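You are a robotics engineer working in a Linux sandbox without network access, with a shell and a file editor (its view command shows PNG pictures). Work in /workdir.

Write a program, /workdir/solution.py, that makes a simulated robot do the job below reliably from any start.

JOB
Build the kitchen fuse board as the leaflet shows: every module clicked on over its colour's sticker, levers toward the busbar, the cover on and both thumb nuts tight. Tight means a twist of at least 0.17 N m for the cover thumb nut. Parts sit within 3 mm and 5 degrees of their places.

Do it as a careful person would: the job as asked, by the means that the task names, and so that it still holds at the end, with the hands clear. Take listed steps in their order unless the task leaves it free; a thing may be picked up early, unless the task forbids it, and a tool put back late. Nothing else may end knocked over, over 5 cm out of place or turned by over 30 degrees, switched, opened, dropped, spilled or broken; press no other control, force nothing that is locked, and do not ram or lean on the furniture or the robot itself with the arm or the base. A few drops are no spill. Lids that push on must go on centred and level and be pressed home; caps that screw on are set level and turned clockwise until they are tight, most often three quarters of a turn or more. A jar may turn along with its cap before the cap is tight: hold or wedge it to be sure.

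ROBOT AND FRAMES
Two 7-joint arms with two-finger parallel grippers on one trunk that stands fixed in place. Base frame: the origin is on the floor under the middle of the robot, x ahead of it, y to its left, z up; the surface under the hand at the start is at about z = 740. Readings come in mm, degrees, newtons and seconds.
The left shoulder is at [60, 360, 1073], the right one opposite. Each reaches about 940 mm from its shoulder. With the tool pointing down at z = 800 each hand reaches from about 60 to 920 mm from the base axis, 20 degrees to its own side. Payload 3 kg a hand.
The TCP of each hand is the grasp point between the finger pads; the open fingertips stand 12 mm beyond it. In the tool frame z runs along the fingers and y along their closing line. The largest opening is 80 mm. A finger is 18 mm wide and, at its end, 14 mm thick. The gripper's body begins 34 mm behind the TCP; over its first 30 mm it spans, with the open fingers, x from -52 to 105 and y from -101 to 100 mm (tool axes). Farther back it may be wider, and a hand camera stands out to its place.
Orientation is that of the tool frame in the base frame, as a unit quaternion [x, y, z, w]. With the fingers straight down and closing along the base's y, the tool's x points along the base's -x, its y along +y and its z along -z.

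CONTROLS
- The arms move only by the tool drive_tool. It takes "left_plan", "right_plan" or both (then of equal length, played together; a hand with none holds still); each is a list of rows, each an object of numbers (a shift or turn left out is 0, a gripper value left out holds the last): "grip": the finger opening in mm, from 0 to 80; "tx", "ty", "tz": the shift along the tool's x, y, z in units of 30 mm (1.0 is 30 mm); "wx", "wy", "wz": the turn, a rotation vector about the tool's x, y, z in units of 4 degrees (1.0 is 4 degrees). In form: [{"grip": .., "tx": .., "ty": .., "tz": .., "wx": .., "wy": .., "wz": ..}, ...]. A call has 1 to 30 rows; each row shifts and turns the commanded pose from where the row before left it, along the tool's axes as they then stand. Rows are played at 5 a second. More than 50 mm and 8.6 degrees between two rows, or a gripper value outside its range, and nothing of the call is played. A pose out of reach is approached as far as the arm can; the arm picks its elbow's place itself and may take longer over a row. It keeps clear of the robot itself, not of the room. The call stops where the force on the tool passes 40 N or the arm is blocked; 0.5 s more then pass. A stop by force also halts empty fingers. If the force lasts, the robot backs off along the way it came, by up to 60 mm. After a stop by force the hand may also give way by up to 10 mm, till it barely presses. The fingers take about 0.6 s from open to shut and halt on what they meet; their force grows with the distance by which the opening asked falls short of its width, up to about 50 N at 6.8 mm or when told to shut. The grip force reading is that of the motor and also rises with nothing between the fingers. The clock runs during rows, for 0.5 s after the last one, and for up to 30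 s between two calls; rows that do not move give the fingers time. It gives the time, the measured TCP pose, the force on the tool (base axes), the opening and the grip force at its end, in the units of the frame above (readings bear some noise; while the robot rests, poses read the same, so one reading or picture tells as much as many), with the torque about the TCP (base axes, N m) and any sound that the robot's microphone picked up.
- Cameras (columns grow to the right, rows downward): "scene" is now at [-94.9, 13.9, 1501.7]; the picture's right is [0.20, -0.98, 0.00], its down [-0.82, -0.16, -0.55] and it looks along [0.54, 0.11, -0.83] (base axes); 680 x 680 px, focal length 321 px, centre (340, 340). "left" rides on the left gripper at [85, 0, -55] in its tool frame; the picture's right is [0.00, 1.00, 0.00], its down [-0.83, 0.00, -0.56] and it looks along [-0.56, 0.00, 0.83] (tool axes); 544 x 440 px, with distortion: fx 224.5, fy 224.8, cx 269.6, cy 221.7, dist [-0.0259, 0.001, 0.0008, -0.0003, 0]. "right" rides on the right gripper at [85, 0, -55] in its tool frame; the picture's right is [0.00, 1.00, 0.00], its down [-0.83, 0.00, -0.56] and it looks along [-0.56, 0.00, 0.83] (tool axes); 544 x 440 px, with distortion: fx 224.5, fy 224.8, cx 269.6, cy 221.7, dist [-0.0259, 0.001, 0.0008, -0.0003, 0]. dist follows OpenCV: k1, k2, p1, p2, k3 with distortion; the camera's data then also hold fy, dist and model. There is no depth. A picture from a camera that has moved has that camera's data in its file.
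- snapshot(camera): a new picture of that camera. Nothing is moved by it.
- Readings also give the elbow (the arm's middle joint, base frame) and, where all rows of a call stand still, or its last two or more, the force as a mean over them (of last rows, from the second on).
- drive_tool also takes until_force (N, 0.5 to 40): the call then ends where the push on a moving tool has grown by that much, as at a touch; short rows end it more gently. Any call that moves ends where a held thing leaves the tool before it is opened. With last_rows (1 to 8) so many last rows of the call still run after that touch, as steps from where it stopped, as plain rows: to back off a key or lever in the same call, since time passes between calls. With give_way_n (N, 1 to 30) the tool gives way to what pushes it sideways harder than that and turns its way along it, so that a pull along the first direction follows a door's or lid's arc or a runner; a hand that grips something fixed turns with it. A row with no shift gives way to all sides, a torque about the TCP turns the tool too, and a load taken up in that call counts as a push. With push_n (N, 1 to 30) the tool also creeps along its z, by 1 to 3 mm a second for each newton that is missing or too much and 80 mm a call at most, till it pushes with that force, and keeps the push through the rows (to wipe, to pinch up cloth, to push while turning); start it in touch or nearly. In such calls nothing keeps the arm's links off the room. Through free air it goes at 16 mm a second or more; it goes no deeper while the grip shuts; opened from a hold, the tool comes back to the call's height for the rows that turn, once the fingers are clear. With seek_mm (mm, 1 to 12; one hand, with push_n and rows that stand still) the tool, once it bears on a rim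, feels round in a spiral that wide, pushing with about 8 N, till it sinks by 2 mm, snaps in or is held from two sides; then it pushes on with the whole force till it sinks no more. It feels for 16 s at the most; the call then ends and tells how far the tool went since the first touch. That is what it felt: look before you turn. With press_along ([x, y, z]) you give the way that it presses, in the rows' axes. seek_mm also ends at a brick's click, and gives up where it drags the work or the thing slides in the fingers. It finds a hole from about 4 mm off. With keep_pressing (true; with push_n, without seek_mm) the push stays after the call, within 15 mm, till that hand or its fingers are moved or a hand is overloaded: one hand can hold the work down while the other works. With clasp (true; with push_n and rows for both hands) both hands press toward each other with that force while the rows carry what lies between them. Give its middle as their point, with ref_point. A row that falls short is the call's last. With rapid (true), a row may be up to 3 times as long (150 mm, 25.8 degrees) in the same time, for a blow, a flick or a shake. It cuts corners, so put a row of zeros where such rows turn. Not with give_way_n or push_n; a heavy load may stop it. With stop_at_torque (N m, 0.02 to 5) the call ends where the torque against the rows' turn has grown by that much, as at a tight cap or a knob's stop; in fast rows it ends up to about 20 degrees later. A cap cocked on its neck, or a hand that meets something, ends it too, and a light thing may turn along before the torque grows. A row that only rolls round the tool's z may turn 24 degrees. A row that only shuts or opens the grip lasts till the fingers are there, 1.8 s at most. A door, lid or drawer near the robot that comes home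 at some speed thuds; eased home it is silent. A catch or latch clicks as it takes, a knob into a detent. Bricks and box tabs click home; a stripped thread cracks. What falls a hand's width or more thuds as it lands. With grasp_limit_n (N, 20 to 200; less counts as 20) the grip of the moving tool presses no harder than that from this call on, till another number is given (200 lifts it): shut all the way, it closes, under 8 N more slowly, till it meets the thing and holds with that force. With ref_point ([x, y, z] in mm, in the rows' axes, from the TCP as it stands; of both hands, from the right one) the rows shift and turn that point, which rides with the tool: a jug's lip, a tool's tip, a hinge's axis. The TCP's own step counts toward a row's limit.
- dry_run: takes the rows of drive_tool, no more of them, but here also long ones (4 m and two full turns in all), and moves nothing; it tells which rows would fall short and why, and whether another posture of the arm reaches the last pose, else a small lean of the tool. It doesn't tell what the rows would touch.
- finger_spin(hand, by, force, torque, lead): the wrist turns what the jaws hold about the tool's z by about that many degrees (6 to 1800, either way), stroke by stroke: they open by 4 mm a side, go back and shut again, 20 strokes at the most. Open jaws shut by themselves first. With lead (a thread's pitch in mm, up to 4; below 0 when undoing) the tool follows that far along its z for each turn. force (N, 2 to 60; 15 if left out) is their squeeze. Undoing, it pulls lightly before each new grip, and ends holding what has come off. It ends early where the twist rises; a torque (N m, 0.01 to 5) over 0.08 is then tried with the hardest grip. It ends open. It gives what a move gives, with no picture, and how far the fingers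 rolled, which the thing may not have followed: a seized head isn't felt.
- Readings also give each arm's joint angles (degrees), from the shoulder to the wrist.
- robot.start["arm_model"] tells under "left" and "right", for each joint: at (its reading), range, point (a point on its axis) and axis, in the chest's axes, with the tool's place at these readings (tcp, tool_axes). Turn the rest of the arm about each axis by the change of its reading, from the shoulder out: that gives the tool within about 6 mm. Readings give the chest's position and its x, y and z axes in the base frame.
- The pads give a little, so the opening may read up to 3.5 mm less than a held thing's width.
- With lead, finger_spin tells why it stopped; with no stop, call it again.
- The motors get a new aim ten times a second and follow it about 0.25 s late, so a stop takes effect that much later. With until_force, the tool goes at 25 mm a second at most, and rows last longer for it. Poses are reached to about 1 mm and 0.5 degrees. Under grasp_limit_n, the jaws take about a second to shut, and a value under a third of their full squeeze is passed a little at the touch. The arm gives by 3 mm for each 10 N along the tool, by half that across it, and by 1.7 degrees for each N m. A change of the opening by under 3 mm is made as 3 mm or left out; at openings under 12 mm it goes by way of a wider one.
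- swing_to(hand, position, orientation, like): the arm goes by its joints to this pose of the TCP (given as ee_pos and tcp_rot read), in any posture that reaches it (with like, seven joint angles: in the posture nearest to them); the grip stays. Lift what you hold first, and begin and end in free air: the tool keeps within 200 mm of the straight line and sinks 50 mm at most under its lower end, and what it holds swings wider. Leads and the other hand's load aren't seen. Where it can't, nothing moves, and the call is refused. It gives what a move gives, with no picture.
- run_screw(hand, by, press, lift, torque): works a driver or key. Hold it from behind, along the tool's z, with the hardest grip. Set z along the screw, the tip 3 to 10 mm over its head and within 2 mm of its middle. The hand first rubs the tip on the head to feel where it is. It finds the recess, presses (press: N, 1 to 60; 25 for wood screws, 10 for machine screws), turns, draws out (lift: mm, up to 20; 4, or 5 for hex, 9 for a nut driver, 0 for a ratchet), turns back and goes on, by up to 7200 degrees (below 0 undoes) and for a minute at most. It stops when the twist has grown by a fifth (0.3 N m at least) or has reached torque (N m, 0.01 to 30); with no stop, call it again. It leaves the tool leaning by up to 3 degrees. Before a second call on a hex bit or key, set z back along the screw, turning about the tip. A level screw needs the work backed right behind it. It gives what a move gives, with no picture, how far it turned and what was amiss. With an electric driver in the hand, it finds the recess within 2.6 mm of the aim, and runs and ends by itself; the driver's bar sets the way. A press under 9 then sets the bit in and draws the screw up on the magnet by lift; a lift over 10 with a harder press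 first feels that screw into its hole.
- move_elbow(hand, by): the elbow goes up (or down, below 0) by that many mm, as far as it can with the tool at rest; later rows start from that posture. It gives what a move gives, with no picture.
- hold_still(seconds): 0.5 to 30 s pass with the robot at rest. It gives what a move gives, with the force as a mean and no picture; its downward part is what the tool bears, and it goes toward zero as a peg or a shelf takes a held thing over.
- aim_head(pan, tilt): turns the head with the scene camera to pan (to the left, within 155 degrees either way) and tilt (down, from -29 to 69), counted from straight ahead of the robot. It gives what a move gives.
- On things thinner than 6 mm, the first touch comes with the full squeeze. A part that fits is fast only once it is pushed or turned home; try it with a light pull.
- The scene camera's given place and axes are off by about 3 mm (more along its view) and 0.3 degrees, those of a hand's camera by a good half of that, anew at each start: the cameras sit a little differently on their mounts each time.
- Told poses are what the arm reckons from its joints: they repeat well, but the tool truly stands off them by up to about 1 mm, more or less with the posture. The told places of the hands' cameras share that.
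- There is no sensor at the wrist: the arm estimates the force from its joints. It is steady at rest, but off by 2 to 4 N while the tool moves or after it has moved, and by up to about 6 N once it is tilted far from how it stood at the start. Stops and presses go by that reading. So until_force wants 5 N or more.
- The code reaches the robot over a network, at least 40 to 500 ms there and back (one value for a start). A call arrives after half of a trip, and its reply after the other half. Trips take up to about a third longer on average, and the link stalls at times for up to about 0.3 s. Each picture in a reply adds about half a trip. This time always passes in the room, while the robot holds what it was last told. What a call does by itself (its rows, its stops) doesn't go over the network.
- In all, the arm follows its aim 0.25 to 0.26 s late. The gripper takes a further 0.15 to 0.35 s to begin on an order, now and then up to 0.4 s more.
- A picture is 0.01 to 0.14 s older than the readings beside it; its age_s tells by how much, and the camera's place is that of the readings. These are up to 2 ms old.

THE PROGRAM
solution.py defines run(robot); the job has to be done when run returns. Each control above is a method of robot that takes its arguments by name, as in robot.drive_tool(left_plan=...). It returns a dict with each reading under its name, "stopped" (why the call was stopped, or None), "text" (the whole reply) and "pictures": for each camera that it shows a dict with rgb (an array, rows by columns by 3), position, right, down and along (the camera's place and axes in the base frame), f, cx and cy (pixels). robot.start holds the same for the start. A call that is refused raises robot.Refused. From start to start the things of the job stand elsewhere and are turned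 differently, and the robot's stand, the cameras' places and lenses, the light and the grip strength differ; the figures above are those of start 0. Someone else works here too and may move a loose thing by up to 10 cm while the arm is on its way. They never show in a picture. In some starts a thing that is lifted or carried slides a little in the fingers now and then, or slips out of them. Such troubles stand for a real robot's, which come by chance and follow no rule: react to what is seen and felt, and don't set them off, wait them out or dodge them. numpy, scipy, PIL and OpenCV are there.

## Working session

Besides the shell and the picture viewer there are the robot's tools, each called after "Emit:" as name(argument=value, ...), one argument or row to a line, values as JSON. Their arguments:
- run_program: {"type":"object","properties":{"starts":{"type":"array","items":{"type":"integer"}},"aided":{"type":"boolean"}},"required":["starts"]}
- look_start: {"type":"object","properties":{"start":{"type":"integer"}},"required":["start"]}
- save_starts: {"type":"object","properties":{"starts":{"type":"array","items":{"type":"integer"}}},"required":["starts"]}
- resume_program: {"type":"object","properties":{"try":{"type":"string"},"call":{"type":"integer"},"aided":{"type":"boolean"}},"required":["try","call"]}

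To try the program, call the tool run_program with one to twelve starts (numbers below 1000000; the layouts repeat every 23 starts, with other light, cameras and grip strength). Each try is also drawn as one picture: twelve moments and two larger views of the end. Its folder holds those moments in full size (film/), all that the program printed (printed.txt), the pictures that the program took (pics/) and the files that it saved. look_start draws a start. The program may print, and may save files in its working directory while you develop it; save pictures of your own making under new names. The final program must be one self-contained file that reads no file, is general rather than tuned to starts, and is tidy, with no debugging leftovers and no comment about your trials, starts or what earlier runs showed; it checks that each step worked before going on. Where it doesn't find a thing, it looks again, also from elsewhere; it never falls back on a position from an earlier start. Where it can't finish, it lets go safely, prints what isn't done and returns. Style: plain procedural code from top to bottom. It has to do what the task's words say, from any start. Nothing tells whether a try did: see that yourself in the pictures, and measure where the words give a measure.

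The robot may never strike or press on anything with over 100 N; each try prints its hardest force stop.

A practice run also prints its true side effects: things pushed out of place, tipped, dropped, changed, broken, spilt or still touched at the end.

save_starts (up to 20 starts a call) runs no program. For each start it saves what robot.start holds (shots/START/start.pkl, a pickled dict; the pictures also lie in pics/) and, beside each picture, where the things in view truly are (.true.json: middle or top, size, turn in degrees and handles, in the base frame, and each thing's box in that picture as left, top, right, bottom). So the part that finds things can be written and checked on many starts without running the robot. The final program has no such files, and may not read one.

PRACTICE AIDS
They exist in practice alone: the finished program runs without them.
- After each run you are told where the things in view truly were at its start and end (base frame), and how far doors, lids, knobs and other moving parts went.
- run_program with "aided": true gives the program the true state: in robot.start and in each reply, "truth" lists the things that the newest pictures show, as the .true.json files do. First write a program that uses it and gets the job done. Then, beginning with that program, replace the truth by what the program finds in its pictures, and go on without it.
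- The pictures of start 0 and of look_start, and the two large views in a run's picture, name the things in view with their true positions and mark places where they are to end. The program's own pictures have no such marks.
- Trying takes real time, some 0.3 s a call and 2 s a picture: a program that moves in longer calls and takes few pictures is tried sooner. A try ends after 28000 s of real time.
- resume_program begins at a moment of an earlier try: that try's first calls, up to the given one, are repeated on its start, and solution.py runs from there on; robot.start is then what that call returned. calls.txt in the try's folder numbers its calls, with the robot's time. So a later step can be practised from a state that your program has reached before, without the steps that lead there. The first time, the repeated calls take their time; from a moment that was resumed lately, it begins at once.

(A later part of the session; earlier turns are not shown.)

View /workdir/view/b.png

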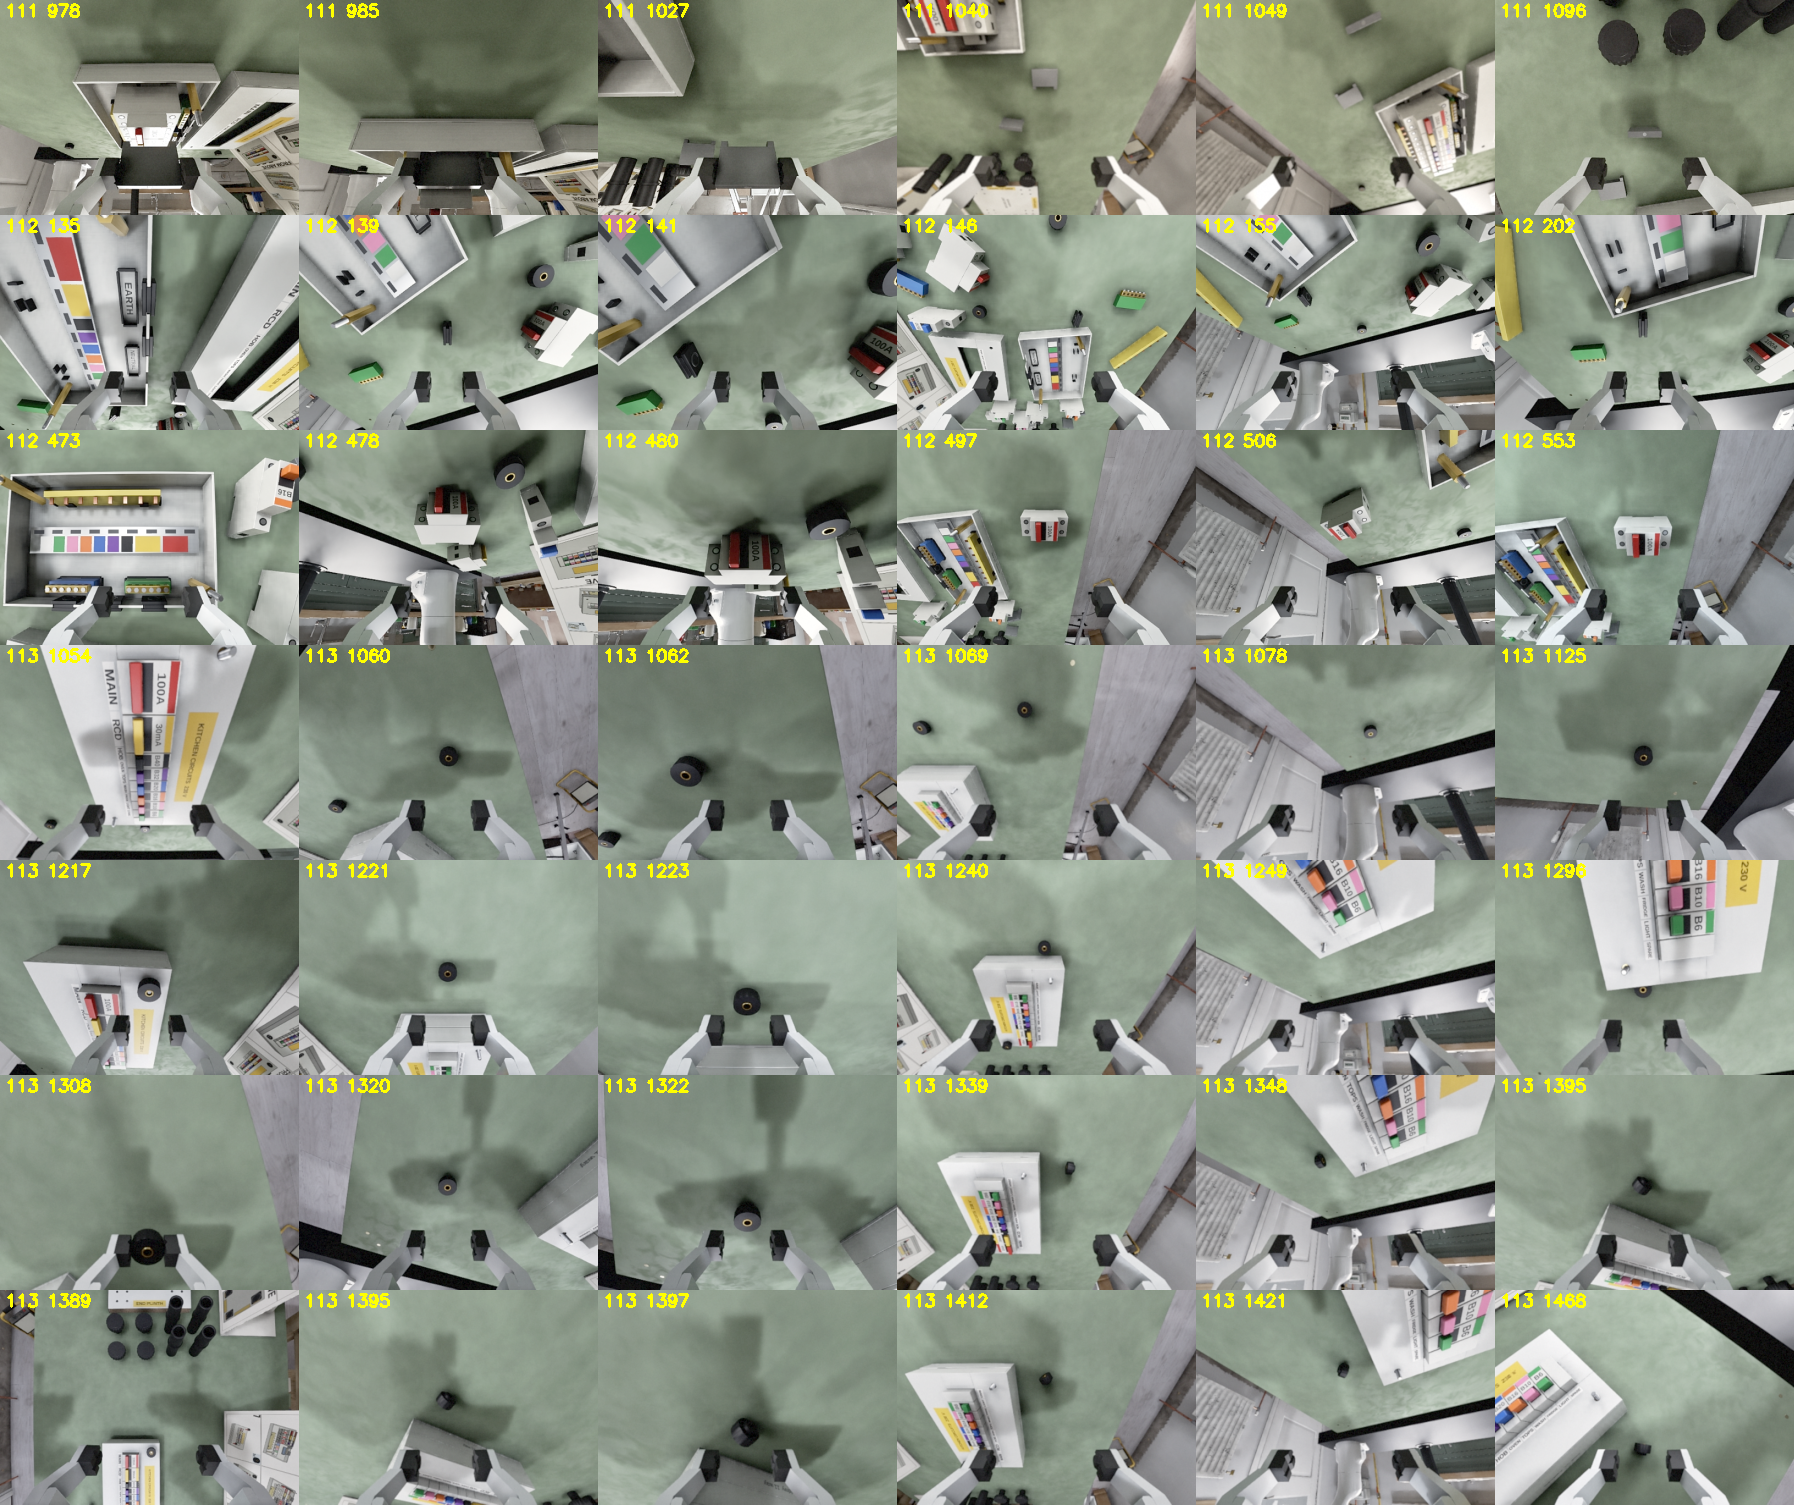

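View /workdir/view/a.png

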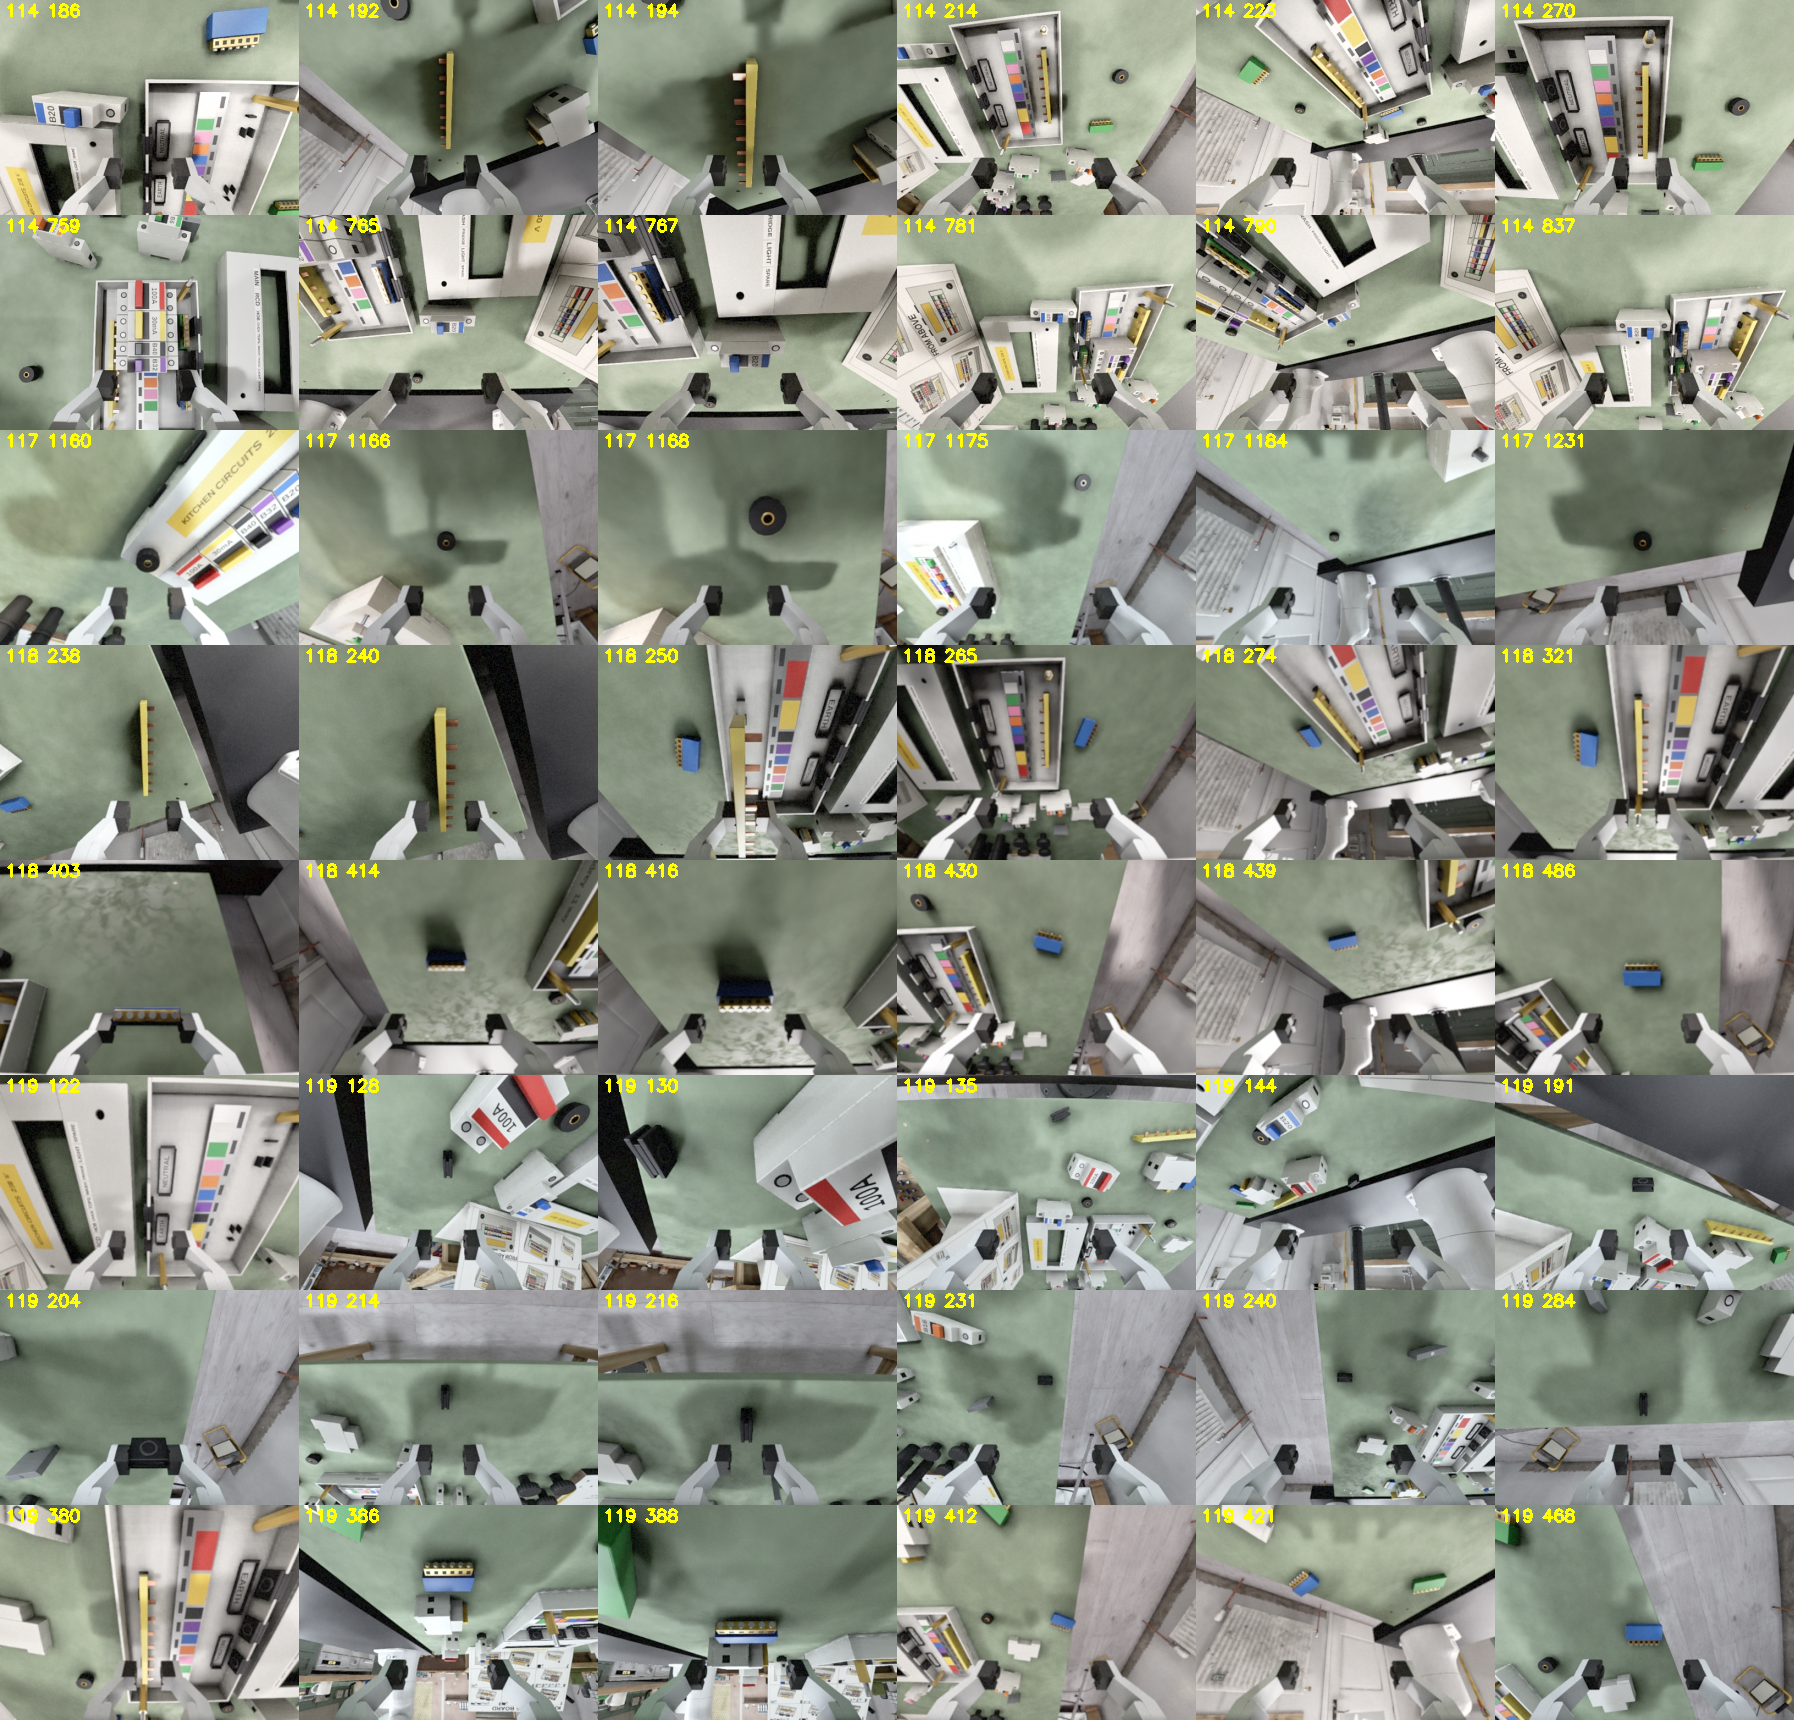

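```bash
cd /workdir; cmp solution.py runs/044_start119/solution.py && python -m py_compile solution.py && echo "solution.py is the file that was tried"; grep -n "^import\|^from\|print(" solution.py; grep -nc "open(\|pickle\|truth\|#dev" solution.py
```

```text
solution.py is the file that was tried
2:from functools import lru_cache
4:import cv2
5:import numpy as np
6:from scipy.spatial.transform import Rotation
750:            cv2.fillConvexPoly(free, footprint(other, volume['low'], CELL), 0)
1143:def footprint(thing, low, step):
1184:        cv2.fillConvexPoly(known, footprint(thing, low, step), int(top_of(thing)) + 20)
2151:        print('Not done:', ', '.join(kind for kind, _ in JOB['to do']))
2153:        print('The fuse board is built and both nuts are tight.')
0
```

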